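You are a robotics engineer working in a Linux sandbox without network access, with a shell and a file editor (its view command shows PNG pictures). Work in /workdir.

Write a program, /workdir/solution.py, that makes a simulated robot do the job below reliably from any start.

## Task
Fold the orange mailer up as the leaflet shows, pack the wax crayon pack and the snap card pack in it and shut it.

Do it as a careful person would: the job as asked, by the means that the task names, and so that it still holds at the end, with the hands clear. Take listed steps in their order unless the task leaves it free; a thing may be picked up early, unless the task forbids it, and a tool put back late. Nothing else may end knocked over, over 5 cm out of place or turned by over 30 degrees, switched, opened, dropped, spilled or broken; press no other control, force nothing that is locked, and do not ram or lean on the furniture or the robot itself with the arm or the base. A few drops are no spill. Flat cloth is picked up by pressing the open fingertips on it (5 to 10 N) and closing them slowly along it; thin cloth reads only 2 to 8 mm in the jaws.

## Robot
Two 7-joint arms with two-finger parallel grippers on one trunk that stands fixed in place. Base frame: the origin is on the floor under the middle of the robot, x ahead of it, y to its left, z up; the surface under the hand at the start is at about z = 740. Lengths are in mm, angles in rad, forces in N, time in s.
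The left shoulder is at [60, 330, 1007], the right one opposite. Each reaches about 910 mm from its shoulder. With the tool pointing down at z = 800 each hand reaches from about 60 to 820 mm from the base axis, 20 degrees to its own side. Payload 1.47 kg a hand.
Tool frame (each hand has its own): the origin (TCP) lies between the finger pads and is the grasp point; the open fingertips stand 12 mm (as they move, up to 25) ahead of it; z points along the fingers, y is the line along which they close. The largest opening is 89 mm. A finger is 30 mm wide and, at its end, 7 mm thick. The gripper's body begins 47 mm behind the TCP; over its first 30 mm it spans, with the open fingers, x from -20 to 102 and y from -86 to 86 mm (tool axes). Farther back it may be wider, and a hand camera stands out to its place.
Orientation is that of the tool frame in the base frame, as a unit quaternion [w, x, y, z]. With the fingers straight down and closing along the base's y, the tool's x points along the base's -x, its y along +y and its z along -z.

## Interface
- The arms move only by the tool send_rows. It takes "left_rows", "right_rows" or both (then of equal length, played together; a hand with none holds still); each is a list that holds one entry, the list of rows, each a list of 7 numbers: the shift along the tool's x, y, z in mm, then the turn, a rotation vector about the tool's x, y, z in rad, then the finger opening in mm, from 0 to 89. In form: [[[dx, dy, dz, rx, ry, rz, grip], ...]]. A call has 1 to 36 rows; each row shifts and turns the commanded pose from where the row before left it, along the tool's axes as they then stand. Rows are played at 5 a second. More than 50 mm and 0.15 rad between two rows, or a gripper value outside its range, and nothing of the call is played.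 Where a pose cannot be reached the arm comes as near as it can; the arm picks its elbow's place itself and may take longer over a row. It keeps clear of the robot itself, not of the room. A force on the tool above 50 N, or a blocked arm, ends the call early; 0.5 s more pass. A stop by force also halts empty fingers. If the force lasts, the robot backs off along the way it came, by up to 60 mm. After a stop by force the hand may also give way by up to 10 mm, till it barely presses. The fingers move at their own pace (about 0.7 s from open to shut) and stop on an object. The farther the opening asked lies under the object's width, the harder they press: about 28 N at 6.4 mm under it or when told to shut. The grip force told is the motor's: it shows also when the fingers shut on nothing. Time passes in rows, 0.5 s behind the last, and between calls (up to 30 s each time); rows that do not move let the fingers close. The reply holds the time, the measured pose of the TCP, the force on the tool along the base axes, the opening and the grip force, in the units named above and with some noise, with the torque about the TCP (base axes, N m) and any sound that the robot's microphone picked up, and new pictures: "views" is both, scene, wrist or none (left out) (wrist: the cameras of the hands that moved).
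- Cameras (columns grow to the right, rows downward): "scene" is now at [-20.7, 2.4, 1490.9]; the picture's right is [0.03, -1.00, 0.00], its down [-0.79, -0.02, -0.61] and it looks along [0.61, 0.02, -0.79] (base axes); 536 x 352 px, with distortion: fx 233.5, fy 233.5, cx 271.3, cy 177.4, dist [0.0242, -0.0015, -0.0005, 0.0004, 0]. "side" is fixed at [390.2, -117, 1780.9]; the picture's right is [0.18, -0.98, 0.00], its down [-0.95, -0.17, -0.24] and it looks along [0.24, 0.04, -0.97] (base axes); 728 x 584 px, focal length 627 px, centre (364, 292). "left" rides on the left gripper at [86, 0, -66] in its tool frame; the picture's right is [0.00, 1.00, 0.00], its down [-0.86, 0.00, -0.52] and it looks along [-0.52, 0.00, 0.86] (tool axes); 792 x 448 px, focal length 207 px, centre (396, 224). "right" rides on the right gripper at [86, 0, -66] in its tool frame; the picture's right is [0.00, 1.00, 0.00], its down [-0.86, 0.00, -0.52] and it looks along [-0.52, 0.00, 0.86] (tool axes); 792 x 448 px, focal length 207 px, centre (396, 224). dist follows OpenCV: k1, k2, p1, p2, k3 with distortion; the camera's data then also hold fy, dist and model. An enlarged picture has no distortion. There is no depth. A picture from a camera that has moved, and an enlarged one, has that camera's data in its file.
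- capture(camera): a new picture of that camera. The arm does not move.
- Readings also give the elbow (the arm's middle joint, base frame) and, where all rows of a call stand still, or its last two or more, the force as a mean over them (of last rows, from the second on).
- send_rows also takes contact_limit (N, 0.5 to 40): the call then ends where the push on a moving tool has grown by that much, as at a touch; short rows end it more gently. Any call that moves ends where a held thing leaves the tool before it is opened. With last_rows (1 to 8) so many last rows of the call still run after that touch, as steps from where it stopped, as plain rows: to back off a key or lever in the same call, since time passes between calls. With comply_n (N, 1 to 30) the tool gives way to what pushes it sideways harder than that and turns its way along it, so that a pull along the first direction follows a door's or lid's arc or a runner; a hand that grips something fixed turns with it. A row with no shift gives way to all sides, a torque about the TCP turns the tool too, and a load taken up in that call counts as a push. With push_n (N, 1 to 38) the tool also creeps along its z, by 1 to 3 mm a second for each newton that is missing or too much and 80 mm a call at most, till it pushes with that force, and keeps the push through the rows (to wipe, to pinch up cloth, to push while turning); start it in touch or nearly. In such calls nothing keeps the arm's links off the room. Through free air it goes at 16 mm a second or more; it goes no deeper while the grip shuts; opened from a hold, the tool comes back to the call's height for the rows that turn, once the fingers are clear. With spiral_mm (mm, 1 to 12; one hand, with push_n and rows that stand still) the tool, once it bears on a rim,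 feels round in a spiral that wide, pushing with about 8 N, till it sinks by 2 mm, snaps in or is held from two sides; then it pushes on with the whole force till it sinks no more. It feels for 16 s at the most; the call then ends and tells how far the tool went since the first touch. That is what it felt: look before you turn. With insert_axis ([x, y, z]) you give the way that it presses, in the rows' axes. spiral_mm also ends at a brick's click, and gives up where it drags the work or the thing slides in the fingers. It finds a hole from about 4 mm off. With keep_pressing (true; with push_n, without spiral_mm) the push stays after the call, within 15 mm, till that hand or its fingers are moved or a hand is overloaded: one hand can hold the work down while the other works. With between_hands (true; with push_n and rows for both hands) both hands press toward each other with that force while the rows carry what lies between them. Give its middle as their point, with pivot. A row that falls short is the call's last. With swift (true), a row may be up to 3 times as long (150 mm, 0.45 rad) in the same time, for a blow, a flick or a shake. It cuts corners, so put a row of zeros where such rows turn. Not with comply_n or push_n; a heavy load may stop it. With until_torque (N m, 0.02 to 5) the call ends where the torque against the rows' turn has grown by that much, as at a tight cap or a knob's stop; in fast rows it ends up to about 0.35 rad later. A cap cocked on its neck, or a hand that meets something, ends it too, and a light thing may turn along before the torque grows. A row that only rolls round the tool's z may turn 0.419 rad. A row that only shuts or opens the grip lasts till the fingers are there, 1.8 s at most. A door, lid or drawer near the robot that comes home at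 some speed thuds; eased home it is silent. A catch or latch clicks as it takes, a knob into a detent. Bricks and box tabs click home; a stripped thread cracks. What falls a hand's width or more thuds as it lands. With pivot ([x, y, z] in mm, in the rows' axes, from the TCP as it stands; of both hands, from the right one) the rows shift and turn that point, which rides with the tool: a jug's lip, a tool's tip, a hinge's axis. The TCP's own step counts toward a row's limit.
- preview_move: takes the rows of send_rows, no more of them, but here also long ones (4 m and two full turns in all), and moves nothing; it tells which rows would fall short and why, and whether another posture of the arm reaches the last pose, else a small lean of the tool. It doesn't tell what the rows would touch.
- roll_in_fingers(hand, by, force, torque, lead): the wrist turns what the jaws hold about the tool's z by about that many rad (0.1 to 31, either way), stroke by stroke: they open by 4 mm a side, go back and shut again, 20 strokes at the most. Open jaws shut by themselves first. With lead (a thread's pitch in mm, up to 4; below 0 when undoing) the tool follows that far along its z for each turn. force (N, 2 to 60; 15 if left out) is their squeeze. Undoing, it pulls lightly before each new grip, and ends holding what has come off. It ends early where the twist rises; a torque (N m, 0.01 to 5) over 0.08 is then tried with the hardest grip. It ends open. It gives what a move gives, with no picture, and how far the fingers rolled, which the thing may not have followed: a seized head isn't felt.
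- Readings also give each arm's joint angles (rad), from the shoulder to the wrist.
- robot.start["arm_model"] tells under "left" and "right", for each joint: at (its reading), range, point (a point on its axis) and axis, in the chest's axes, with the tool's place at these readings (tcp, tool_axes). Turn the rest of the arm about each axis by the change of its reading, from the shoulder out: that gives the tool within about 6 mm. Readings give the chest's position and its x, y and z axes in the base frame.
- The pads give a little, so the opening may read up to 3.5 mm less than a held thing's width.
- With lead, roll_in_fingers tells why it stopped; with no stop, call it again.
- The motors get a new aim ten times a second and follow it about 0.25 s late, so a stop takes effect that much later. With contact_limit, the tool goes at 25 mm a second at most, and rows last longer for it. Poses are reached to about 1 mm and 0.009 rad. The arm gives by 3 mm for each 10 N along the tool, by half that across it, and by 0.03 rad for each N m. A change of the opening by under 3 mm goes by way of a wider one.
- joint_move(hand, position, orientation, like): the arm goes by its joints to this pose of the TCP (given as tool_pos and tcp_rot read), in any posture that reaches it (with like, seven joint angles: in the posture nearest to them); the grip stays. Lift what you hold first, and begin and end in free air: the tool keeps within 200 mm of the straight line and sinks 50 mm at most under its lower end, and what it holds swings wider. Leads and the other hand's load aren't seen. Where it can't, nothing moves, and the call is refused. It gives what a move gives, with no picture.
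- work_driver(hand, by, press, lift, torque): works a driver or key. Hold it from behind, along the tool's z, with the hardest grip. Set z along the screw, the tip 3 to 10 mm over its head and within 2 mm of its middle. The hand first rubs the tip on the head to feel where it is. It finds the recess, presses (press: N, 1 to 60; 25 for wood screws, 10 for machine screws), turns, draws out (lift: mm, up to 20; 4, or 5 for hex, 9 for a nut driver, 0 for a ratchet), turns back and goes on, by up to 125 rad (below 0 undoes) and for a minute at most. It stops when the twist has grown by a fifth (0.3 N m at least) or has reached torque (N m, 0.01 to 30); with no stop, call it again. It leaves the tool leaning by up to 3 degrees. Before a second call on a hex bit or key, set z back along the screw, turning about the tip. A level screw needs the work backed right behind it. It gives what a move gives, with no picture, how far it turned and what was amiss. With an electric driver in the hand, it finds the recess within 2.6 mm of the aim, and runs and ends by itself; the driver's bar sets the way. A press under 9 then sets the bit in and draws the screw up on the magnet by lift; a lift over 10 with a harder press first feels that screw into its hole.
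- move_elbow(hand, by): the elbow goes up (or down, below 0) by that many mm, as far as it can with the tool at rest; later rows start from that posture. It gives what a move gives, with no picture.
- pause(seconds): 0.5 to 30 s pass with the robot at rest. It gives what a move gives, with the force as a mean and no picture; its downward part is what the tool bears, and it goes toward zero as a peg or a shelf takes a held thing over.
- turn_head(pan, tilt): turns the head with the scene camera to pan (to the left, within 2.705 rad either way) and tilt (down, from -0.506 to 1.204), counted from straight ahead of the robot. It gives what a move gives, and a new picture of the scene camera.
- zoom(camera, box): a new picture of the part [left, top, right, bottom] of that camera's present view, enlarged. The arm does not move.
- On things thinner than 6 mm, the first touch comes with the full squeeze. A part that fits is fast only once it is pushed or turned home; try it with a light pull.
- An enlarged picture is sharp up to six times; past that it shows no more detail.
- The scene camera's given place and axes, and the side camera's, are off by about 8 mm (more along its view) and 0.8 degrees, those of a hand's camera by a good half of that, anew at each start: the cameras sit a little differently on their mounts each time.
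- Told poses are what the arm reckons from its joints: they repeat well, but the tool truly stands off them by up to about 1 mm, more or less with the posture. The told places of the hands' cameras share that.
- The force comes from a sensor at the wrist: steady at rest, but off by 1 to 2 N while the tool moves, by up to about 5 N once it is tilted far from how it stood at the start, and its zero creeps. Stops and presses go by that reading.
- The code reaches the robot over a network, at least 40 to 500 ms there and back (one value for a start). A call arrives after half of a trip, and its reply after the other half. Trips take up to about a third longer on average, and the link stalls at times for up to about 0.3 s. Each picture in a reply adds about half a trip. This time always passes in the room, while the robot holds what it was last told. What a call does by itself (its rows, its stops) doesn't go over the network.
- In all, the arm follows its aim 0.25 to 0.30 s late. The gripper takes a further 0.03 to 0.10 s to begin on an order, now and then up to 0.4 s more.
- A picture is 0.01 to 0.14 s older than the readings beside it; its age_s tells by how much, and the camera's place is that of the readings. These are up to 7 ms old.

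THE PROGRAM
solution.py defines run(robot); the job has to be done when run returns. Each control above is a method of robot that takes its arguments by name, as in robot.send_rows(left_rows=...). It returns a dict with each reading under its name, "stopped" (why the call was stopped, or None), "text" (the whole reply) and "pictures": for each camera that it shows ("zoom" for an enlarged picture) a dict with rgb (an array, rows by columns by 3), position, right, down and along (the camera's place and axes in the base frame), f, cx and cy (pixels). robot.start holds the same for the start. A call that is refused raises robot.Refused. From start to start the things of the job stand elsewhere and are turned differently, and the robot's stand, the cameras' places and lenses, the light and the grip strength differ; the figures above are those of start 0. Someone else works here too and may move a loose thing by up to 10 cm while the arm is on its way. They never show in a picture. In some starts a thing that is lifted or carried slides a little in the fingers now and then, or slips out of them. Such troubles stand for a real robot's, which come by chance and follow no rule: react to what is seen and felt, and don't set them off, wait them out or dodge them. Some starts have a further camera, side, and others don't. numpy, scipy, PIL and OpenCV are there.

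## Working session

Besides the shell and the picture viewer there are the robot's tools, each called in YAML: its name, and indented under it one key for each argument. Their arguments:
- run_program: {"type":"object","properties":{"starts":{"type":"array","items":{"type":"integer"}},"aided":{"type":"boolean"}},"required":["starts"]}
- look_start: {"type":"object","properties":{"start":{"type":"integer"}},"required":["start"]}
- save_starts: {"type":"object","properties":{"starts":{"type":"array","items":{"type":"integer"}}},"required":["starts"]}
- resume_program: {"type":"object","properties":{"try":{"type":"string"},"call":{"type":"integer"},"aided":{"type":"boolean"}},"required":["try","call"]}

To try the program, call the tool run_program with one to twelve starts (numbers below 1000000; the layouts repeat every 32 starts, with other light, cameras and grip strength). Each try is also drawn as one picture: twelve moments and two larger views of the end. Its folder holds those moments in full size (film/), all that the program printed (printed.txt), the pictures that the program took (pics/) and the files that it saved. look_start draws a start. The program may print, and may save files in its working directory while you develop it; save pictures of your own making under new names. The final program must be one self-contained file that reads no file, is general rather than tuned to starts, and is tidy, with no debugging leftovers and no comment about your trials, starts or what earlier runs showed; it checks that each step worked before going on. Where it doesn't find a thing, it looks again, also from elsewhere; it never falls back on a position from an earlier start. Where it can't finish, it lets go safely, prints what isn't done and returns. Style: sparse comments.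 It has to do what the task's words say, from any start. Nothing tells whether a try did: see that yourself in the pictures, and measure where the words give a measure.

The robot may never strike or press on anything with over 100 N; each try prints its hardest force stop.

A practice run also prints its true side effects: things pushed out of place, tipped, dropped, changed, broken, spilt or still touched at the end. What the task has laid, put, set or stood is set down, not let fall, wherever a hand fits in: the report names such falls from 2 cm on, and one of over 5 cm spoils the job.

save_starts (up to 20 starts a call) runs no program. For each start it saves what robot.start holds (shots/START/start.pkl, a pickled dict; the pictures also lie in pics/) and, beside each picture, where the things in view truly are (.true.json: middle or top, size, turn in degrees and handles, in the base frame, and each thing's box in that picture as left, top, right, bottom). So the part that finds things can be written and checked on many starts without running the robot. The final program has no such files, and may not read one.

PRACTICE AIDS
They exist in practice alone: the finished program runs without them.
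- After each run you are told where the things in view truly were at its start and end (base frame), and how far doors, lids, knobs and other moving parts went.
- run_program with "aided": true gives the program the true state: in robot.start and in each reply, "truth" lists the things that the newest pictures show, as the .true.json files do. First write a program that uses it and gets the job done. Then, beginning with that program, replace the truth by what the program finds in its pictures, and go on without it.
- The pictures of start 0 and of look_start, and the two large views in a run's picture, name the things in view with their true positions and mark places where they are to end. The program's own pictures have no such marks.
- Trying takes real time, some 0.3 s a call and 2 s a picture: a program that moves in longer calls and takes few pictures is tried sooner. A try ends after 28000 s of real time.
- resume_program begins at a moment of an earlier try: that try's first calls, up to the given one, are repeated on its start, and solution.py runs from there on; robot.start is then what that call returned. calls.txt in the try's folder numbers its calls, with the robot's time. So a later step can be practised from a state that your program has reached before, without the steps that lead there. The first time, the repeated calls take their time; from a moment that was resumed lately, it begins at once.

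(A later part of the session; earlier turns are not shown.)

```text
truly, at the end (base frame, mm): orange mailer middle [483.0, 0.0, 741.0], turned -89.0 degrees; wax crayon pack middle [479.0, 0.0, 771.0], turned 91.0 degrees; snap card pack middle [480.0, -2.0, 752.0], turned 1.0 degrees; orange mailer right wall top middle [484.0, -91.0, 805.0], turned to 89.3 degrees (shut 90.0, open 0.0); orange mailer left wall top middle [481.0, 90.0, 805.0], turned to 88.6 degrees (shut 90.0, open 0.0); orange mailer right outer wall middle [484.0, -94.0, 773.0], turned to 89.6 degrees (shut 90.0, open 0.0); orange mailer left outer wall middle [481.0, 93.0, 773.0], turned to 89.6 degrees (shut 90.0, open 0.0); orange mailer right back ear middle [515.0, -90.0, 771.0], turned to 89.5 degrees (shut 90.0, open 0.0); orange mailer left back ear middle [512.0, 90.0, 771.0], turned to 89.5 degrees (shut 90.0, open 0.0); orange mailer right lid wing middle [485.0, -83.0, 779.0], turned to 89.0 degrees (shut 90.0, open 0.0); orange mailer right inner wall middle [484.0, -87.0, 774.0], turned to 90.1 degrees (shut 90.0, open 0.0); orange mailer left lid wing middle [483.0, 82.0, 779.0], turned to 89.0 degrees (shut 90.0, open 0.0); orange mailer left inner wall middle [481.0, 86.0, 774.0], turned to 90.8 degrees (shut 90.0, open 0.0); orange mailer right front ear middle [452.0, -91.0, 772.0], turned to 89.5 degrees (shut 90.0, open 0.0); orange mailer left front ear middle [449.0, 89.0, 772.0], turned to 89.5 degrees (shut 90.0, open 0.0); orange mailer lid middle [483.0, 0.0, 802.0], turned to 91.5 degrees (shut 90.0, open 0.0)
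truly, parts that move: orange mailer right inner wall turns from 90 (shut) to 0 (open) degrees: 0 at the start, 0 to 108.9 on the way, 90.1 at the end; orange mailer right wall top turns from 90 (shut) to 0 (open) degrees: 0 at the start, 0 to 99.3 on the way, 89.3 at the end; orange mailer right outer wall turns from 90 (shut) to 0 (open) degrees: -0 at the start, -0.5 to 90.4 on the way, 89.6 at the end; orange mailer right front ear turns from 90 (shut) to 0 (open) degrees: -0 at the start, -49.7 to 160 on the way, 89.5 at the end; orange mailer right back ear turns from 90 (shut) to 0 (open) degrees: 0 at the start, -72.5 to 154 on the way, 89.5 at the end; orange mailer front wall turns from 90 (shut) to 0 (open) degrees: 0 at the start, 0 to 152.4 on the way, 89.5 at the end; orange mailer right lid wing turns from 90 (shut) to 0 (open) degrees: 0 at the start, -0.2 to 92.8 on the way, 89 at the end; orange mailer back wall turns from 90 (shut) to 0 (open) degrees: -0 at the start, -0 to 159.3 on the way, 90.9 at the end
pack the wax crayon pack: stopped in row 13 (left hand): the held thing left the tool; the commanded pose is now the measured one
The mailer is folded, packed and shut.

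start 1030: the program ran to its end; ended at 627 s after 367 calls; force stops 0; side effects: none; picture: runs/073_start1030/film.png
truly, at the start (base frame, mm): orange mailer middle [604.0, 73.0, 741.0], turned 134.0 degrees; wax crayon pack middle [494.0, 411.0, 749.0], turned -16.0 degrees; orange mailer inside top [601.0, 70.0, 743.0], turned 134.0 degrees; snap card pack middle [590.0, -295.0, 749.0], turned 88.0 degrees; orange mailer right inner wall middle [469.0, 212.0, 741.0], turned to 0.0 degrees (shut 90.0, open 0.0); orange mailer right wall top middle [493.0, 188.0, 741.0], turned to 0.0 degrees (shut 90.0, open 0.0); orange mailer right outer wall middle [517.0, 163.0, 741.0], turned to -0.0 degrees (shut 90.0, open 0.0); orange mailer right back ear middle [462.0, 95.0, 741.0], turned to 0.0 degrees (shut 90.0, open 0.0); orange mailer right front ear middle [586.0, 216.0, 741.0], turned to -0.0 degrees (shut 90.0, open 0.0); orange mailer right lid wing middle [405.0, 27.0, 741.0], turned to 0.0 degrees (shut 90.0, open 0.0); orange mailer tuck flap middle [420.0, -106.0, 741.0], turned to -0.0 degrees (shut 90.0, open 0.0); orange mailer lid middle [479.0, -49.0, 741.0], turned to -0.0 degrees (shut 90.0, open 0.0); orange mailer back wall middle [541.0, 11.0, 741.0], turned to -0.0 degrees (shut 90.0, open 0.0); orange mailer left lid wing middle [552.0, -124.0, 741.0], turned to 0.0 degrees (shut 90.0, open 0.0); orange mailer front wall middle [667.0, 134.0, 741.0], turned to 0.0 degrees (shut 90.0, open 0.0); orange mailer left back ear middle [622.0, -70.0, 741.0], turned to 0.0 degrees (shut 90.0, open 0.0)
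truly, at the end (base frame, mm): orange mailer middle [485.0, 2.0, 741.0], turned -89.0 degrees; wax crayon pack middle [484.0, 1.0, 771.0], turned -88.0 degrees; orange mailer inside top [489.0, 2.0, 743.0], turned -89.0 degrees; snap card pack middle [486.0, 2.0, 752.0], turned 1.0 degrees; orange mailer left wall top middle [483.0, 92.0, 804.0], turned to 92.7 degrees (shut 90.0, open 0.0); orange mailer right wall top middle [487.0, -89.0, 804.0], turned to 93.1 degrees (shut 90.0, open 0.0); orange mailer left outer wall middle [483.0, 95.0, 773.0], turned to 89.6 degrees (shut 90.0, open 0.0); orange mailer left back ear middle [514.0, 92.0, 771.0], turned to 89.5 degrees (shut 90.0, open 0.0); orange mailer right outer wall middle [487.0, -92.0, 773.0], turned to 89.6 degrees (shut 90.0, open 0.0); orange mailer left lid wing middle [485.0, 84.0, 779.0], turned to 89.0 degrees (shut 90.0, open 0.0); orange mailer left inner wall middle [483.0, 88.0, 773.0], turned to 86.7 degrees (shut 90.0, open 0.0); orange mailer right lid wing middle [488.0, -81.0, 779.0], turned to 89.0 degrees (shut 90.0, open 0.0); orange mailer right inner wall middle [487.0, -85.0, 773.0], turned to 86.2 degrees (shut 90.0, open 0.0); orange mailer left front ear middle [451.0, 91.0, 772.0], turned to 89.5 degrees (shut 90.0, open 0.0); orange mailer right front ear middle [455.0, -89.0, 772.0], turned to 89.5 degrees (shut 90.0, open 0.0); orange mailer lid middle [486.0, 2.0, 803.0], turned to 91.3 degrees (shut 90.0, open 0.0)
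truly, parts that move: orange mailer right inner wall turns from 90 (shut) to 0 (open) degrees: 0 at the start, 0 to 108.8 on the way, 86.2 at the end; orange mailer right wall top turns from 90 (shut) to 0 (open) degrees: 0 at the start, 0 to 99.3 on the way, 93.1 at the end; orange mailer right outer wall turns from 90 (shut) to 0 (open) degrees: -0 at the start, -0.5 to 90.4 on the way, 89.6 at the end; orange mailer right back ear turns from 90 (shut) to 0 (open) degrees: 0 at the start, -72.8 to 156.6 on the way, 89.5 at the end; orange mailer right front ear turns from 90 (shut) to 0 (open) degrees: -0 at the start, -57.5 to 157.7 on the way, 89.5 at the end; orange mailer right lid wing turns from 90 (shut) to 0 (open) degrees: 0 at the start, 0 to 93.5 on the way, 89 at the end; orange mailer tuck flap turns from 90 (shut) to 0 (open) degrees: -0 at the start, -1.3 to 123.3 on the way, 88.3 at the end; orange mailer lid turns from 90 (shut) to 0 (open) degrees: -0 at the start, -95.2 to 91.3 on the way, 91.3 at the end
pack the wax crayon pack: stopped in row 7 (left hand): the held thing left the tool; the commanded pose is now the measured one
The mailer is folded, packed and shut.

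start 1031: the program ran to its end; ended at 525 s after 316 calls; force stops 0; side effects: none; picture: runs/073_start1031/film.png
truly, at the start (base frame, mm): orange mailer middle [580.0, -13.0, 741.0], turned -62.0 degrees; wax crayon pack middle [628.0, 405.0, 749.0], turned 158.0 degrees; orange mailer inside top [584.0, -11.0, 743.0], turned -62.0 degrees; snap card pack middle [554.0, -338.0, 749.0], turned -124.0 degrees; orange mailer right front ear middle [558.0, -155.0, 741.0], turned to -0.0 degrees (shut 90.0, open 0.0); orange mailer front wall middle [503.0, -54.0, 741.0], turned to 0.0 degrees (shut 90.0, open 0.0); orange mailer left inner wall middle [489.0, 159.0, 741.0], turned to 0.0 degrees (shut 90.0, open 0.0); orange mailer left wall top middle [505.0, 128.0, 741.0], turned to 0.0 degrees (shut 90.0, open 0.0); orange mailer right outer wall middle [639.0, -123.0, 741.0], turned to -0.0 degrees (shut 90.0, open 0.0); orange mailer right wall top middle [655.0, -154.0, 741.0], turned to 0.0 degrees (shut 90.0, open 0.0); orange mailer left outer wall middle [522.0, 98.0, 741.0], turned to -0.0 degrees (shut 90.0, open 0.0); orange mailer left front ear middle [450.0, 48.0, 741.0], turned to -0.0 degrees (shut 90.0, open 0.0); orange mailer right inner wall middle [671.0, -184.0, 741.0], turned to 0.0 degrees (shut 90.0, open 0.0); orange mailer left back ear middle [603.0, 129.0, 741.0], turned to 0.0 degrees (shut 90.0, open 0.0); orange mailer right back ear middle [711.0, -74.0, 741.0], turned to 0.0 degrees (shut 90.0, open 0.0); orange mailer back wall middle [658.0, 29.0, 741.0], turned to -0.0 degrees (shut 90.0, open 0.0)
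truly, at the end (base frame, mm): orange mailer middle [485.0, 0.0, 741.0], turned -89.0 degrees; wax crayon pack middle [480.0, 1.0, 771.0], turned 91.0 degrees; orange mailer inside top [489.0, 0.0, 743.0], turned -89.0 degrees; snap card pack middle [483.0, -1.0, 752.0], turned -179.0 degrees; orange mailer right wall top middle [486.0, -90.0, 804.0], turned to 90.5 degrees (shut 90.0, open 0.0); orange mailer left wall top middle [483.0, 90.0, 805.0], turned to 89.2 degrees (shut 90.0, open 0.0); orange mailer right outer wall middle [486.0, -94.0, 773.0], turned to 89.6 degrees (shut 90.0, open 0.0); orange mailer left outer wall middle [483.0, 93.0, 773.0], turned to 89.6 degrees (shut 90.0, open 0.0); orange mailer left back ear middle [514.0, 90.0, 771.0], turned to 89.5 degrees (shut 90.0, open 0.0); orange mailer right lid wing middle [487.0, -83.0, 779.0], turned to 89.0 degrees (shut 90.0, open 0.0); orange mailer right back ear middle [517.0, -90.0, 771.0], turned to 89.5 degrees (shut 90.0, open 0.0); orange mailer left lid wing middle [484.0, 82.0, 780.0], turned to 89.0 degrees (shut 90.0, open 0.0); orange mailer right inner wall middle [486.0, -87.0, 773.0], turned to 88.8 degrees (shut 90.0, open 0.0); orange mailer left inner wall middle [483.0, 86.0, 774.0], turned to 90.1 degrees (shut 90.0, open 0.0); orange mailer right front ear middle [455.0, -91.0, 772.0], turned to 89.5 degrees (shut 90.0, open 0.0); orange mailer left front ear middle [451.0, 89.0, 772.0], turned to 89.5 degrees (shut 90.0, open 0.0)
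truly, parts that move: orange mailer right front ear turns from 90 (shut) to 0 (open) degrees: -0 at the start, -50.4 to 159.6 on the way, 89.5 at the end; orange mailer front wall turns from 90 (shut) to 0 (open) degrees: 0 at the start, 0 to 152.5 on the way, 89.2 at the end; orange mailer left inner wall turns from 90 (shut) to 0 (open) degrees: 0 at the start, 0 to 109.4 on the way, 90.1 at the end; orange mailer left wall top turns from 90 (shut) to 0 (open) degrees: 0 at the start, 0 to 99.3 on the way, 89.2 at the end; orange mailer right outer wall turns from 90 (shut) to 0 (open) degrees: -0 at the start, -0 to 90.4 on the way, 89.6 at the end; orange mailer right wall top turns from 90 (shut) to 0 (open) degrees: 0 at the start, 0 to 99.3 on the way, 90.5 at the end; orange mailer left outer wall turns from 90 (shut) to 0 (open) degrees: -0 at the start, -0.5 to 90.4 on the way, 89.6 at the end; orange mailer left front ear turns from 90 (shut) to 0 (open) degrees: -0 at the start, -50.4 to 159 on the way, 89.5 at the end
The mailer is folded, packed and shut.

start 1032: the program ran to its end; ended at 662 s after 338 calls; force stops 0; side effects: none; picture: runs/073_start1032/film.png
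truly, at the start (base frame, mm): orange mailer middle [561.0, 185.0, 741.0], turned -75.0 degrees; wax crayon pack middle [553.0, 503.0, 749.0], turned -166.0 degrees; orange mailer inside top [565.0, 186.0, 743.0], turned -75.0 degrees; snap card pack middle [648.0, -164.0, 749.0], turned 88.0 degrees; orange mailer left inner wall middle [509.0, 372.0, 741.0], turned to 0.0 degrees (shut 90.0, open 0.0); orange mailer left wall top middle [519.0, 339.0, 741.0], turned to 0.0 degrees (shut 90.0, open 0.0); orange mailer left outer wall middle [528.0, 306.0, 741.0], turned to -0.0 degrees (shut 90.0, open 0.0); orange mailer left front ear middle [447.0, 273.0, 741.0], turned to -0.0 degrees (shut 90.0, open 0.0); orange mailer left back ear middle [614.0, 319.0, 741.0], turned to 0.0 degrees (shut 90.0, open 0.0); orange mailer right front ear middle [508.0, 51.0, 741.0], turned to -0.0 degrees (shut 90.0, open 0.0); orange mailer right inner wall middle [613.0, -2.0, 741.0], turned to 0.0 degrees (shut 90.0, open 0.0); orange mailer right wall top middle [604.0, 31.0, 741.0], turned to 0.0 degrees (shut 90.0, open 0.0); orange mailer right outer wall middle [595.0, 65.0, 741.0], turned to -0.0 degrees (shut 90.0, open 0.0); orange mailer left lid wing middle [702.0, 333.0, 741.0], turned to 0.0 degrees (shut 90.0, open 0.0); orange mailer front wall middle [477.0, 162.0, 741.0], turned to 0.0 degrees (shut 90.0, open 0.0); orange mailer back wall middle [646.0, 209.0, 741.0], turned to -0.0 degrees (shut 90.0, open 0.0)
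truly, at the end (base frame, mm): orange mailer middle [483.0, -1.0, 741.0], turned -89.0 degrees; wax crayon pack middle [479.0, 0.0, 771.0], turned 91.0 degrees; snap card pack middle [484.0, -2.0, 752.0], turned 1.0 degrees; orange mailer right wall top middle [485.0, -91.0, 805.0], turned to 89.8 degrees (shut 90.0, open 0.0); orange mailer left wall top middle [481.0, 89.0, 805.0], turned to 88.8 degrees (shut 90.0, open 0.0); orange mailer right outer wall middle [485.0, -94.0, 773.0], turned to 89.6 degrees (shut 90.0, open 0.0); orange mailer left outer wall middle [481.0, 93.0, 773.0], turned to 89.6 degrees (shut 90.0, open 0.0); orange mailer left back ear middle [512.0, 90.0, 771.0], turned to 89.5 degrees (shut 90.0, open 0.0); orange mailer right back ear middle [516.0, -90.0, 771.0], turned to 89.5 degrees (shut 90.0, open 0.0); orange mailer right lid wing middle [486.0, -83.0, 779.0], turned to 89.0 degrees (shut 90.0, open 0.0); orange mailer right inner wall middle [485.0, -87.0, 774.0], turned to 89.5 degrees (shut 90.0, open 0.0); orange mailer left lid wing middle [482.0, 82.0, 779.0], turned to 89.0 degrees (shut 90.0, open 0.0); orange mailer left inner wall middle [481.0, 86.0, 774.0], turned to 90.6 degrees (shut 90.0, open 0.0); orange mailer right front ear middle [453.0, -92.0, 772.0], turned to 89.5 degrees (shut 90.0, open 0.0); orange mailer left front ear middle [449.0, 89.0, 772.0], turned to 89.5 degrees (shut 90.0, open 0.0); orange mailer lid middle [484.0, -1.0, 802.0], turned to 91.2 degrees (shut 90.0, open 0.0)
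truly, parts that move: orange mailer left inner wall turns from 90 (shut) to 0 (open) degrees: 0 at the start, 0 to 109 on the way, 90.6 at the end; orange mailer left wall top turns from 90 (shut) to 0 (open) degrees: 0 at the start, 0 to 99.3 on the way, 88.8 at the end; orange mailer left outer wall turns from 90 (shut) to 0 (open) degrees: -0 at the start, -0.5 to 90.4 on the way, 89.6 at the end; orange mailer left front ear turns from 90 (shut) to 0 (open) degrees: -0 at the start, -52 to 159.3 on the way, 89.5 at the end; orange mailer left back ear turns from 90 (shut) to 0 (open) degrees: 0 at the start, -73 to 151.6 on the way, 89.5 at the end; orange mailer right front ear turns from 90 (shut) to 0 (open) degrees: -0 at the start, -52 to 160.7 on the way, 89.5 at the end; orange mailer right inner wall turns from 90 (shut) to 0 (open) degrees: 0 at the start, 0 to 108.8 on the way, 89.5 at the end; orange mailer right wall top turns from 90 (shut) to 0 (open) degrees: 0 at the start, 0 to 98.7 on the way, 89.8 at the end
The mailer is folded, packed and shut.

start 1033: the program ran to its end; ended at 560 s after 334 calls; force stops 0; side effects: none; picture: runs/073_start1033/film.png
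truly, at the start (base frame, mm): orange mailer middle [519.0, -18.0, 741.0], turned -98.0 degrees; wax crayon pack middle [571.0, 345.0, 749.0], turned -146.0 degrees; orange mailer inside top [523.0, -18.0, 743.0], turned -98.0 degrees; snap card pack middle [638.0, -317.0, 749.0], turned 141.0 degrees; orange mailer left front ear middle [448.0, 108.0, 741.0], turned to -0.0 degrees (shut 90.0, open 0.0); orange mailer left inner wall middle [544.0, 175.0, 741.0], turned to 0.0 degrees (shut 90.0, open 0.0); orange mailer left wall top middle [540.0, 141.0, 741.0], turned to 0.0 degrees (shut 90.0, open 0.0); orange mailer left outer wall middle [535.0, 106.0, 741.0], turned to -0.0 degrees (shut 90.0, open 0.0); orange mailer front wall middle [432.0, -6.0, 741.0], turned to 0.0 degrees (shut 90.0, open 0.0); orange mailer left back ear middle [620.0, 85.0, 741.0], turned to 0.0 degrees (shut 90.0, open 0.0); orange mailer back wall middle [606.0, -29.0, 741.0], turned to -0.0 degrees (shut 90.0, open 0.0); orange mailer left lid wing middle [706.0, 64.0, 741.0], turned to 0.0 degrees (shut 90.0, open 0.0); orange mailer right front ear middle [418.0, -120.0, 741.0], turned to -0.0 degrees (shut 90.0, open 0.0)
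truly, at the end (base frame, mm): orange mailer middle [486.0, 0.0, 741.0], turned -88.0 degrees; wax crayon pack middle [482.0, 3.0, 771.0], turned 92.0 degrees; orange mailer inside top [490.0, 0.0, 743.0], turned -88.0 degrees; snap card pack middle [485.0, -2.0, 752.0], turned -178.0 degrees; orange mailer right wall top middle [489.0, -90.0, 805.0], turned to 89.1 degrees (shut 90.0, open 0.0); orange mailer left wall top middle [484.0, 90.0, 804.0], turned to 93.0 degrees (shut 90.0, open 0.0); orange mailer right outer wall middle [489.0, -94.0, 773.0], turned to 89.6 degrees (shut 90.0, open 0.0); orange mailer left outer wall middle [484.0, 93.0, 773.0], turned to 89.6 degrees (shut 90.0, open 0.0); orange mailer left back ear middle [515.0, 91.0, 771.0], turned to 89.5 degrees (shut 90.0, open 0.0); orange mailer right lid wing middle [489.0, -83.0, 779.0], turned to 89.0 degrees (shut 90.0, open 0.0); orange mailer right back ear middle [520.0, -89.0, 771.0], turned to 89.5 degrees (shut 90.0, open 0.0); orange mailer left lid wing middle [485.0, 82.0, 779.0], turned to 89.0 degrees (shut 90.0, open 0.0); orange mailer right inner wall middle [489.0, -87.0, 774.0], turned to 90.2 degrees (shut 90.0, open 0.0); orange mailer left inner wall middle [484.0, 86.0, 773.0], turned to 86.3 degrees (shut 90.0, open 0.0); orange mailer right front ear middle [457.0, -91.0, 772.0], turned to 89.5 degrees (shut 90.0, open 0.0); orange mailer left front ear middle [452.0, 89.0, 772.0], turned to 89.5 degrees (shut 90.0, open 0.0)
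truly, parts that move: orange mailer left front ear turns from 90 (shut) to 0 (open) degrees: -0 at the start, -48.9 to 158 on the way, 89.5 at the end; orange mailer left inner wall turns from 90 (shut) to 0 (open) degrees: 0 at the start, 0 to 108.7 on the way, 86.3 at the end; orange mailer left wall top turns from 90 (shut) to 0 (open) degrees: 0 at the start, 0 to 99.2 on the way, 93 at the end; orange mailer left outer wall turns from 90 (shut) to 0 (open) degrees: -0 at the start, -0 to 90.4 on the way, 89.6 at the end; orange mailer front wall turns from 90 (shut) to 0 (open) degrees: 0 at the start, 0 to 152.2 on the way, 89.1 at the end; orange mailer left back ear turns from 90 (shut) to 0 (open) degrees: 0 at the start, -72 to 154.1 on the way, 89.5 at the end; orange mailer back wall turns from 90 (shut) to 0 (open) degrees: -0 at the start, -0 to 159.1 on the way, 91.2 at the end; orange mailer left lid wing turns from 90 (shut) to 0 (open) degrees: 0 at the start, -0.4 to 92.7 on the way, 89 at the end
The mailer is folded, packed and shut.

start 1034: the program ran to its end; ended at 563 s after 333 calls; force stops 0; side effects: none; picture: runs/073_start1034/film.png
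truly, at the start (base frame, mm): orange mailer middle [514.0, 152.0, 741.0], turned -134.0 degrees; wax crayon pack middle [493.0, 383.0, 749.0], turned 28.0 degrees; orange mailer inside top [517.0, 150.0, 743.0], turned -134.0 degrees; snap card pack middle [721.0, -202.0, 749.0], turned -22.0 degrees; orange mailer front wall middle [451.0, 213.0, 741.0], turned to 0.0 degrees (shut 90.0, open 0.0); orange mailer right front ear middle [372.0, 129.0, 741.0], turned to -0.0 degrees (shut 90.0, open 0.0); orange mailer left front ear middle [531.0, 295.0, 741.0], turned to -0.0 degrees (shut 90.0, open 0.0); orange mailer right outer wall middle [428.0, 62.0, 741.0], turned to -0.0 degrees (shut 90.0, open 0.0); orange mailer left outer wall middle [601.0, 243.0, 741.0], turned to -0.0 degrees (shut 90.0, open 0.0); orange mailer right wall top middle [404.0, 37.0, 741.0], turned to 0.0 degrees (shut 90.0, open 0.0); orange mailer left wall top middle [625.0, 268.0, 741.0], turned to 0.0 degrees (shut 90.0, open 0.0); orange mailer right inner wall middle [380.0, 12.0, 741.0], turned to 0.0 degrees (shut 90.0, open 0.0); orange mailer back wall middle [578.0, 91.0, 741.0], turned to -0.0 degrees (shut 90.0, open 0.0); orange mailer left inner wall middle [649.0, 292.0, 741.0], turned to 0.0 degrees (shut 90.0, open 0.0); orange mailer right back ear middle [497.0, 9.0, 741.0], turned to 0.0 degrees (shut 90.0, open 0.0); orange mailer left back ear middle [657.0, 175.0, 741.0], turned to 0.0 degrees (shut 90.0, open 0.0)
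truly, at the end (base frame, mm): orange mailer middle [483.0, 1.0, 741.0], turned -88.0 degrees; wax crayon pack middle [480.0, 2.0, 771.0], turned -88.0 degrees; orange mailer inside top [487.0, 1.0, 743.0], turned -88.0 degrees; snap card pack middle [482.0, 0.0, 752.0], turned 1.0 degrees; orange mailer left wall top middle [481.0, 91.0, 804.0], turned to 91.3 degrees (shut 90.0, open 0.0); orange mailer right wall top middle [486.0, -89.0, 805.0], turned to 89.7 degrees (shut 90.0, open 0.0); orange mailer left outer wall middle [481.0, 94.0, 773.0], turned to 89.6 degrees (shut 90.0, open 0.0); orange mailer right outer wall middle [486.0, -93.0, 773.0], turned to 89.6 degrees (shut 90.0, open 0.0); orange mailer left back ear middle [512.0, 92.0, 771.0], turned to 89.5 degrees (shut 90.0, open 0.0); orange mailer left lid wing middle [482.0, 83.0, 779.0], turned to 89.0 degrees (shut 90.0, open 0.0); orange mailer right back ear middle [517.0, -88.0, 771.0], turned to 89.5 degrees (shut 90.0, open 0.0); orange mailer right lid wing middle [487.0, -81.0, 779.0], turned to 89.0 degrees (shut 90.0, open 0.0); orange mailer left inner wall middle [481.0, 87.0, 773.0], turned to 88.0 degrees (shut 90.0, open 0.0); orange mailer right inner wall middle [486.0, -85.0, 774.0], turned to 89.7 degrees (shut 90.0, open 0.0); orange mailer right front ear middle [454.0, -90.0, 772.0], turned to 89.5 degrees (shut 90.0, open 0.0); orange mailer left front ear middle [449.0, 90.0, 772.0], turned to 89.5 degrees (shut 90.0, open 0.0)
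truly, parts that move: orange mailer front wall turns from 90 (shut) to 0 (open) degrees: 0 at the start, 0 to 152.9 on the way, 89.6 at the end; orange mailer right front ear turns from 90 (shut) to 0 (open) degrees: -0 at the start, -51.2 to 159.6 on the way, 89.5 at the end; orange mailer left front ear turns from 90 (shut) to 0 (open) degrees: -0 at the start, -51.2 to 159 on the way, 89.5 at the end; orange mailer right outer wall turns from 90 (shut) to 0 (open) degrees: -0 at the start, -0.4 to 90.4 on the way, 89.6 at the end; orange mailer left outer wall turns from 90 (shut) to 0 (open) degrees: -0 at the start, -0 to 90.4 on the way, 89.6 at the end; orange mailer right wall top turns from 90 (shut) to 0 (open) degrees: 0 at the start, 0 to 99.2 on the way, 89.7 at the end; orange mailer left wall top turns from 90 (shut) to 0 (open) degrees: 0 at the start, 0 to 99.4 on the way, 91.3 at the end; orange mailer right inner wall turns from 90 (shut) to 0 (open) degrees: 0 at the start, 0 to 108.9 on the way, 89.7 at the end
The mailer is folded, packed and shut.
```

View /workdir/runs/073_start1029/film.png

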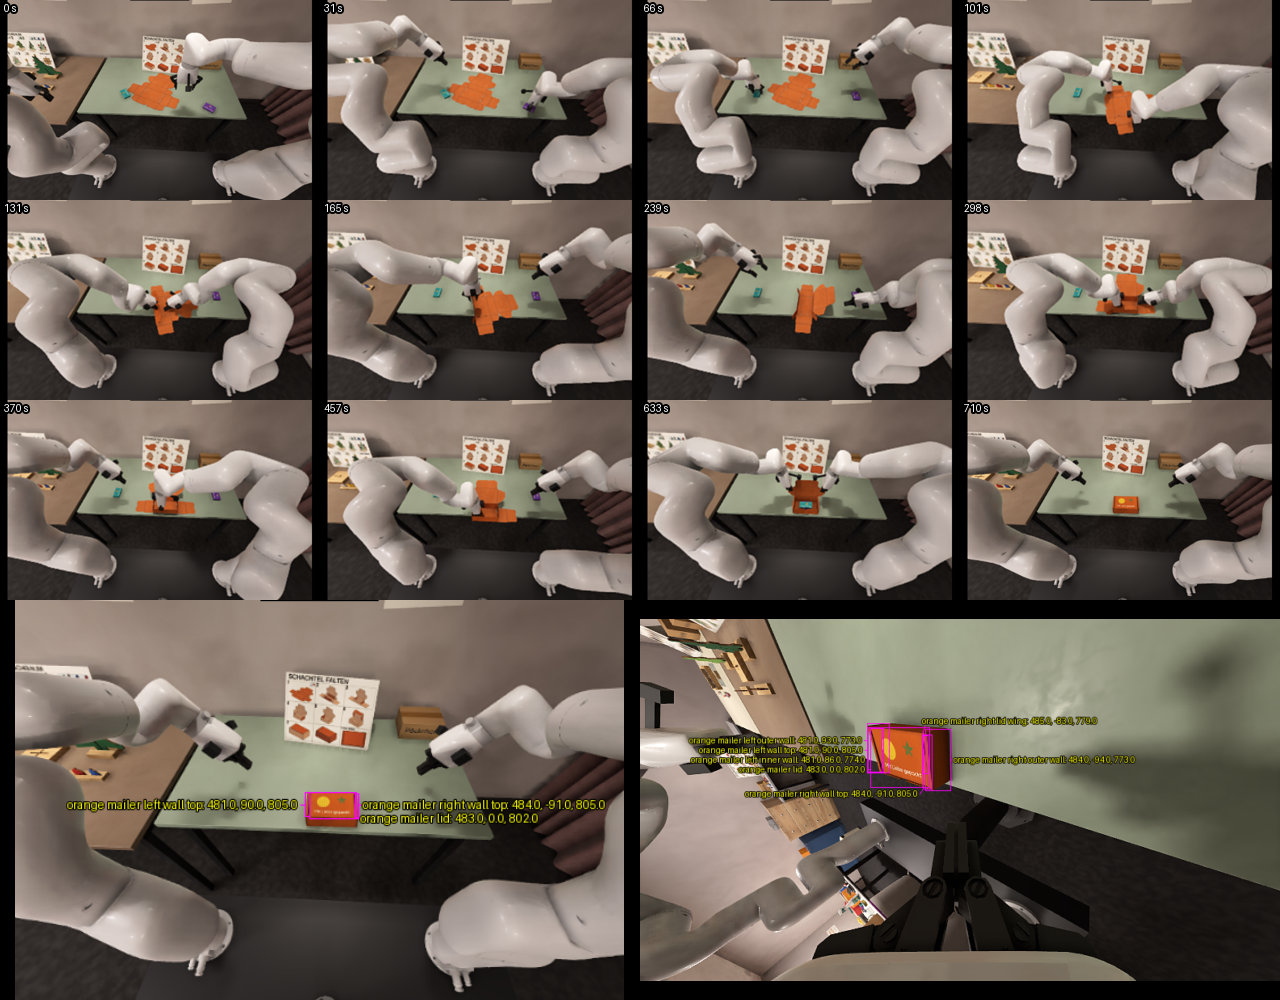

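```bash
cd /workdir; for d in runs/0[4-7]*; do [ -f $d/log.txt ] && grep -q "^SNAG.*\(fingers\|held thing\)" $d/log.txt && grep -q "^grasp" $d/log.txt && { echo "== $d"; grep -E "^(grasp| slide|STOP.*held|SNAG| pack |put)" $d/log.txt | grep -B5 -A1 "^SNAG.*\(in the fingers\|held thing\)" | grep -A9 "^grasp" | cut -c1-72 | tr '\n' '|'; echo; }; done 2>/dev/null | sed 's/stopped in //; s/ hand): the held thing left the tool[^|]*//g; s/ F\[[^|]*| [^|]*|/|/g' | cut -c1-420
```

```text
== runs/040_start14
grasp c19 R[184 124 4]| | pack snap [587.1 -411.4 3.5 0. ] 0.000 err [-2.9 -1.4 3.5] z749 t0| pack wax [723. 438.9 54. 0. ] 0.000 err [0. -1.1 -1. ] z749 t0|STOP 181 row 5 (left|SNAG roll in the side walls stopped in row 5 (left hand): the held thing|
== runs/040_start20
grasp c38 L[260 103 4]| | pack wax [652.2 410.8 -0.4 0. ] 0.000 err [2.2 0.8 -0.4] z749 t0|STOP 195 row 6 (left|SNAG roll in the side walls stopped in row 6 (left hand): the held thing|
== runs/049_start10
grasp c268 L[-382 12 4]| |STOP 271 row 8 (left|SNAG pack the wax crayon pack the wax crayon pack isn't in the fingers| pack wax [482.7 169.2 83.6] 0.000 err [-1.3 -2.8 -6.4] z749 t0|
== runs/049_start9
grasp c285 L[-345 88 4]| |STOP 288 row 9 (left|SNAG pack the wax crayon pack the wax crayon pack isn't in the fingers| pack wax [492.2 153.5 75.9] 0.068 err [6.2 -5.5 -14.1] z749 t0|
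== runs/053_start19
grasp c283 L[-394 31 5]| | slide [-0.2 -3.4 1.1] 0.000 [0.6 -0.8]|SNAG pack the wax crayon pack the wax crayon pack isn't in the fingers|STOP 287 row 1 (left|
== runs/053_start23
grasp c285 L[-407 106 4]| | slide [-0.4 -1.7 -3.7] 0.054 [-3.3 -0.1]|SNAG pack the wax crayon pack the wax crayon pack isn't in the fingers|STOP 289 row 1 (left|
== runs/053_start31
grasp c269 L[-411 55 4]| | slide [0.2 -2.5 -2. ] 0.000 [0. 0.]|STOP 271 row 7 (left|SNAG pack the wax crayon pack stopped in row 7 (left hand): the held thi| pack wax [517.4 331.6 -37.3] 0.027 err [-5.6 3.6 0.7] z749 t0|
== runs/067_start36
grasp c23 L[-356 43 4]| |STOP 24 row 7 (left|SNAG move the wax crayon pack aside stopped in row 7 (left hand): the he| pack wax [643.4 370.3 -19. ] 0.000 err [1.4 2.3 0. ] z749 t0|
== runs/071_start61
grasp c283 L[-368 108 5]| | slide [-0.9 -2.5 -0. ] 0.000 [-1.5 -0.6]| slide [-3.3 -2.7 1. ] 0.000 [-2.2 -0.4]|STOP 288 row 8 (left|SNAG pack the wax crayon pack the wax crayon pack isn't in the fingers| pack wax [481.1 199.4 90.1] 0.000 err [-2.9 -0.6 0.1] z749 t0|
```

```bash
cd /workdir && cmp solution.py tmp/final_v1.py && echo same && wc -l solution.py && python3 -m py_compile solution.py && grep -nE "open\(|truth|pickle|imwrite|\.save\(" solution.py | head; grep -c "#" solution.py
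```

```text
same
1441 solution.py
18
```

run_program:
  starts: [1035,1036,1037,1038,1039,1040,1041,1042,1043,1044,1045]

```text
start 1035: the program ran to its end; ended at 640 s after 331 calls; force stops 0; side effects: none; picture: runs/074_start1035/film.png
truly, at the start (base frame, mm): orange mailer middle [506.0, 67.0, 741.0], turned -47.0 degrees; wax crayon pack middle [506.0, 451.0, 749.0], turned 50.0 degrees; orange mailer inside top [508.0, 69.0, 743.0], turned -47.0 degrees; snap card pack middle [460.0, -174.0, 749.0], turned -143.0 degrees; orange mailer left inner wall middle [372.0, 208.0, 741.0], turned to 0.0 degrees (shut 90.0, open 0.0); orange mailer left wall top middle [396.0, 183.0, 741.0], turned to 0.0 degrees (shut 90.0, open 0.0); orange mailer left outer wall middle [420.0, 157.0, 741.0], turned to -0.0 degrees (shut 90.0, open 0.0); orange mailer left back ear middle [490.0, 210.0, 741.0], turned to 0.0 degrees (shut 90.0, open 0.0); orange mailer right front ear middle [521.0, -77.0, 741.0], turned to -0.0 degrees (shut 90.0, open 0.0); orange mailer front wall middle [442.0, 6.0, 741.0], turned to 0.0 degrees (shut 90.0, open 0.0); orange mailer left front ear middle [364.0, 91.0, 741.0], turned to -0.0 degrees (shut 90.0, open 0.0); orange mailer left lid wing middle [560.0, 263.0, 741.0], turned to 0.0 degrees (shut 90.0, open 0.0); orange mailer right outer wall middle [591.0, -24.0, 741.0], turned to -0.0 degrees (shut 90.0, open 0.0); orange mailer right wall top middle [615.0, -50.0, 741.0], turned to 0.0 degrees (shut 90.0, open 0.0); orange mailer back wall middle [570.0, 127.0, 741.0], turned to -0.0 degrees (shut 90.0, open 0.0); orange mailer right inner wall middle [639.0, -75.0, 741.0], turned to 0.0 degrees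 (shut 90.0, open 0.0)
truly, at the end (base frame, mm): orange mailer middle [483.0, 2.0, 741.0], turned -88.0 degrees; wax crayon pack middle [479.0, 1.0, 771.0], turned -88.0 degrees; orange mailer inside top [487.0, 2.0, 743.0], turned -88.0 degrees; orange mailer left wall top middle [480.0, 92.0, 804.0], turned to 90.6 degrees (shut 90.0, open 0.0); orange mailer right wall top middle [486.0, -88.0, 805.0], turned to 89.7 degrees (shut 90.0, open 0.0); orange mailer left outer wall middle [480.0, 96.0, 773.0], turned to 89.6 degrees (shut 90.0, open 0.0); orange mailer left back ear middle [511.0, 93.0, 771.0], turned to 89.5 degrees (shut 90.0, open 0.0); orange mailer right outer wall middle [486.0, -91.0, 773.0], turned to 89.6 degrees (shut 90.0, open 0.0); orange mailer left lid wing middle [481.0, 85.0, 779.0], turned to 89.0 degrees (shut 90.0, open 0.0); orange mailer left inner wall middle [480.0, 89.0, 773.0], turned to 88.7 degrees (shut 90.0, open 0.0); orange mailer right back ear middle [517.0, -87.0, 771.0], turned to 89.5 degrees (shut 90.0, open 0.0); orange mailer right lid wing middle [486.0, -80.0, 779.0], turned to 89.0 degrees (shut 90.0, open 0.0); orange mailer right inner wall middle [486.0, -84.0, 774.0], turned to 89.6 degrees (shut 90.0, open 0.0); orange mailer left front ear middle [448.0, 91.0, 772.0], turned to 89.5 degrees (shut 90.0, open 0.0); orange mailer right front ear middle [454.0, -89.0, 772.0], turned to 89.5 degrees (shut 90.0, open 0.0); orange mailer lid middle [483.0, 2.0, 802.0], turned to 91.1 degrees (shut 90.0, open 0.0)
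truly, parts that move: orange mailer left inner wall turns from 90 (shut) to 0 (open) degrees: 0 at the start, 0 to 109.2 on the way, 88.7 at the end; orange mailer left wall top turns from 90 (shut) to 0 (open) degrees: 0 at the start, 0 to 99.1 on the way, 90.6 at the end; orange mailer left outer wall turns from 90 (shut) to 0 (open) degrees: -0 at the start, -0.5 to 90.4 on the way, 89.6 at the end; orange mailer left back ear turns from 90 (shut) to 0 (open) degrees: 0 at the start, -73 to 152.4 on the way, 89.5 at the end; orange mailer right front ear turns from 90 (shut) to 0 (open) degrees: -0 at the start, -43.2 to 161.1 on the way, 89.5 at the end; orange mailer front wall turns from 90 (shut) to 0 (open) degrees: 0 at the start, 0 to 150.6 on the way, 89.2 at the end; orange mailer left front ear turns from 90 (shut) to 0 (open) degrees: -0 at the start, -43.2 to 160 on the way, 89.5 at the end; orange mailer left lid wing turns from 90 (shut) to 0 (open) degrees: 0 at the start, -0.2 to 92.9 on the way, 89 at the end
The mailer is folded, packed and shut.

start 1036: the program ran to its end; ended at 612 s after 351 calls; force stops 0; side effects: none; picture: runs/074_start1036/film.png
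truly, at the start (base frame, mm): orange mailer middle [455.0, 10.0, 741.0], turned -96.0 degrees; wax crayon pack middle [595.0, 227.0, 749.0], turned -168.0 degrees; orange mailer inside top [459.0, 9.0, 743.0], turned -96.0 degrees; snap card pack middle [594.0, -278.0, 749.0], turned 143.0 degrees; orange mailer right wall top middle [439.0, -149.0, 741.0], turned to 0.0 degrees (shut 90.0, open 0.0); orange mailer right outer wall middle [443.0, -115.0, 741.0], turned to -0.0 degrees (shut 90.0, open 0.0); orange mailer right inner wall middle [436.0, -184.0, 741.0], turned to 0.0 degrees (shut 90.0, open 0.0); orange mailer right back ear middle [530.0, -113.0, 741.0], turned to 0.0 degrees (shut 90.0, open 0.0); orange mailer right front ear middle [358.0, -96.0, 741.0], turned to -0.0 degrees (shut 90.0, open 0.0); orange mailer left wall top middle [471.0, 169.0, 741.0], turned to 0.0 degrees (shut 90.0, open 0.0); orange mailer left inner wall middle [474.0, 203.0, 741.0], turned to 0.0 degrees (shut 90.0, open 0.0); orange mailer left front ear middle [380.0, 133.0, 741.0], turned to -0.0 degrees (shut 90.0, open 0.0); orange mailer left outer wall middle [467.0, 134.0, 741.0], turned to -0.0 degrees (shut 90.0, open 0.0); orange mailer back wall middle [543.0, 1.0, 741.0], turned to -0.0 degrees (shut 90.0, open 0.0); orange mailer front wall middle [368.0, 18.0, 741.0], turned to 0.0 degrees (shut 90.0, open 0.0); orange mailer right lid wing middle [619.0, -112.0, 741.0], turned to 0.0 degrees (shut 90.0, open 0.0)
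truly, at the end (base frame, mm): orange mailer middle [485.0, 1.0, 741.0], turned -88.0 degrees; wax crayon pack middle [482.0, 1.0, 771.0], turned 92.0 degrees; orange mailer inside top [489.0, 1.0, 743.0], turned -88.0 degrees; snap card pack middle [485.0, -2.0, 752.0], turned -179.0 degrees; orange mailer right wall top middle [488.0, -89.0, 804.0], turned to 90.6 degrees (shut 90.0, open 0.0); orange mailer left wall top middle [483.0, 91.0, 804.0], turned to 92.9 degrees (shut 90.0, open 0.0); orange mailer right outer wall middle [488.0, -93.0, 773.0], turned to 89.6 degrees (shut 90.0, open 0.0); orange mailer left outer wall middle [483.0, 94.0, 773.0], turned to 89.6 degrees (shut 90.0, open 0.0); orange mailer left back ear middle [514.0, 92.0, 771.0], turned to 89.5 degrees (shut 90.0, open 0.0); orange mailer left lid wing middle [484.0, 83.0, 779.0], turned to 89.0 degrees (shut 90.0, open 0.0); orange mailer right lid wing middle [489.0, -82.0, 779.0], turned to 89.0 degrees (shut 90.0, open 0.0); orange mailer right inner wall middle [488.0, -86.0, 773.0], turned to 88.8 degrees (shut 90.0, open 0.0); orange mailer left inner wall middle [483.0, 87.0, 773.0], turned to 86.5 degrees (shut 90.0, open 0.0); orange mailer right front ear middle [456.0, -90.0, 772.0], turned to 89.5 degrees (shut 90.0, open 0.0); orange mailer left front ear middle [451.0, 90.0, 772.0], turned to 89.5 degrees (shut 90.0, open 0.0); orange mailer lid middle [486.0, 1.0, 803.0], turned to 91.3 degrees (shut 90.0, open 0.0)
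truly, parts that move: orange mailer right wall top turns from 90 (shut) to 0 (open) degrees: 0 at the start, 0 to 99.2 on the way, 90.6 at the end; orange mailer right outer wall turns from 90 (shut) to 0 (open) degrees: -0 at the start, -0.3 to 90.4 on the way, 89.6 at the end; orange mailer right inner wall turns from 90 (shut) to 0 (open) degrees: 0 at the start, 0 to 108.9 on the way, 88.8 at the end; orange mailer right back ear turns from 90 (shut) to 0 (open) degrees: 0 at the start, -73.2 to 154.1 on the way, 89.5 at the end; orange mailer right front ear turns from 90 (shut) to 0 (open) degrees: -0 at the start, -50.5 to 159.5 on the way, 89.5 at the end; orange mailer left wall top turns from 90 (shut) to 0 (open) degrees: 0 at the start, 0 to 99.2 on the way, 92.9 at the end; orange mailer left inner wall turns from 90 (shut) to 0 (open) degrees: 0 at the start, 0 to 109.6 on the way, 86.5 at the end; orange mailer left front ear turns from 90 (shut) to 0 (open) degrees: -0 at the start, -50.5 to 161.2 on the way, 89.5 at the end
The mailer is folded, packed and shut.

start 1037: the program ran to its end; ended at 602 s after 336 calls; force stops 0; side effects: none; picture: runs/074_start1037/film.png
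truly, at the start (base frame, mm): orange mailer middle [566.0, 193.0, 741.0], turned -76.0 degrees; wax crayon pack middle [578.0, 510.0, 749.0], turned 35.0 degrees; orange mailer inside top [570.0, 194.0, 743.0], turned -76.0 degrees; snap card pack middle [551.0, -202.0, 749.0], turned -117.0 degrees; orange mailer left inner wall middle [518.0, 382.0, 741.0], turned to 0.0 degrees (shut 90.0, open 0.0); orange mailer left wall top middle [526.0, 348.0, 741.0], turned to 0.0 degrees (shut 90.0, open 0.0); orange mailer right front ear middle [510.0, 61.0, 741.0], turned to -0.0 degrees (shut 90.0, open 0.0); orange mailer left outer wall middle [535.0, 315.0, 741.0], turned to -0.0 degrees (shut 90.0, open 0.0); orange mailer left front ear middle [454.0, 284.0, 741.0], turned to -0.0 degrees (shut 90.0, open 0.0); orange mailer right inner wall middle [613.0, 5.0, 741.0], turned to 0.0 degrees (shut 90.0, open 0.0); orange mailer right wall top middle [605.0, 39.0, 741.0], turned to 0.0 degrees (shut 90.0, open 0.0); orange mailer left back ear middle [622.0, 326.0, 741.0], turned to 0.0 degrees (shut 90.0, open 0.0); orange mailer right outer wall middle [596.0, 72.0, 741.0], turned to -0.0 degrees (shut 90.0, open 0.0); orange mailer front wall middle [481.0, 172.0, 741.0], turned to 0.0 degrees (shut 90.0, open 0.0); orange mailer left lid wing middle [709.0, 338.0, 741.0], turned to 0.0 degrees (shut 90.0, open 0.0); orange mailer back wall middle [651.0, 215.0, 741.0], turned to -0.0 degrees (shut 90.0, open 0.0)
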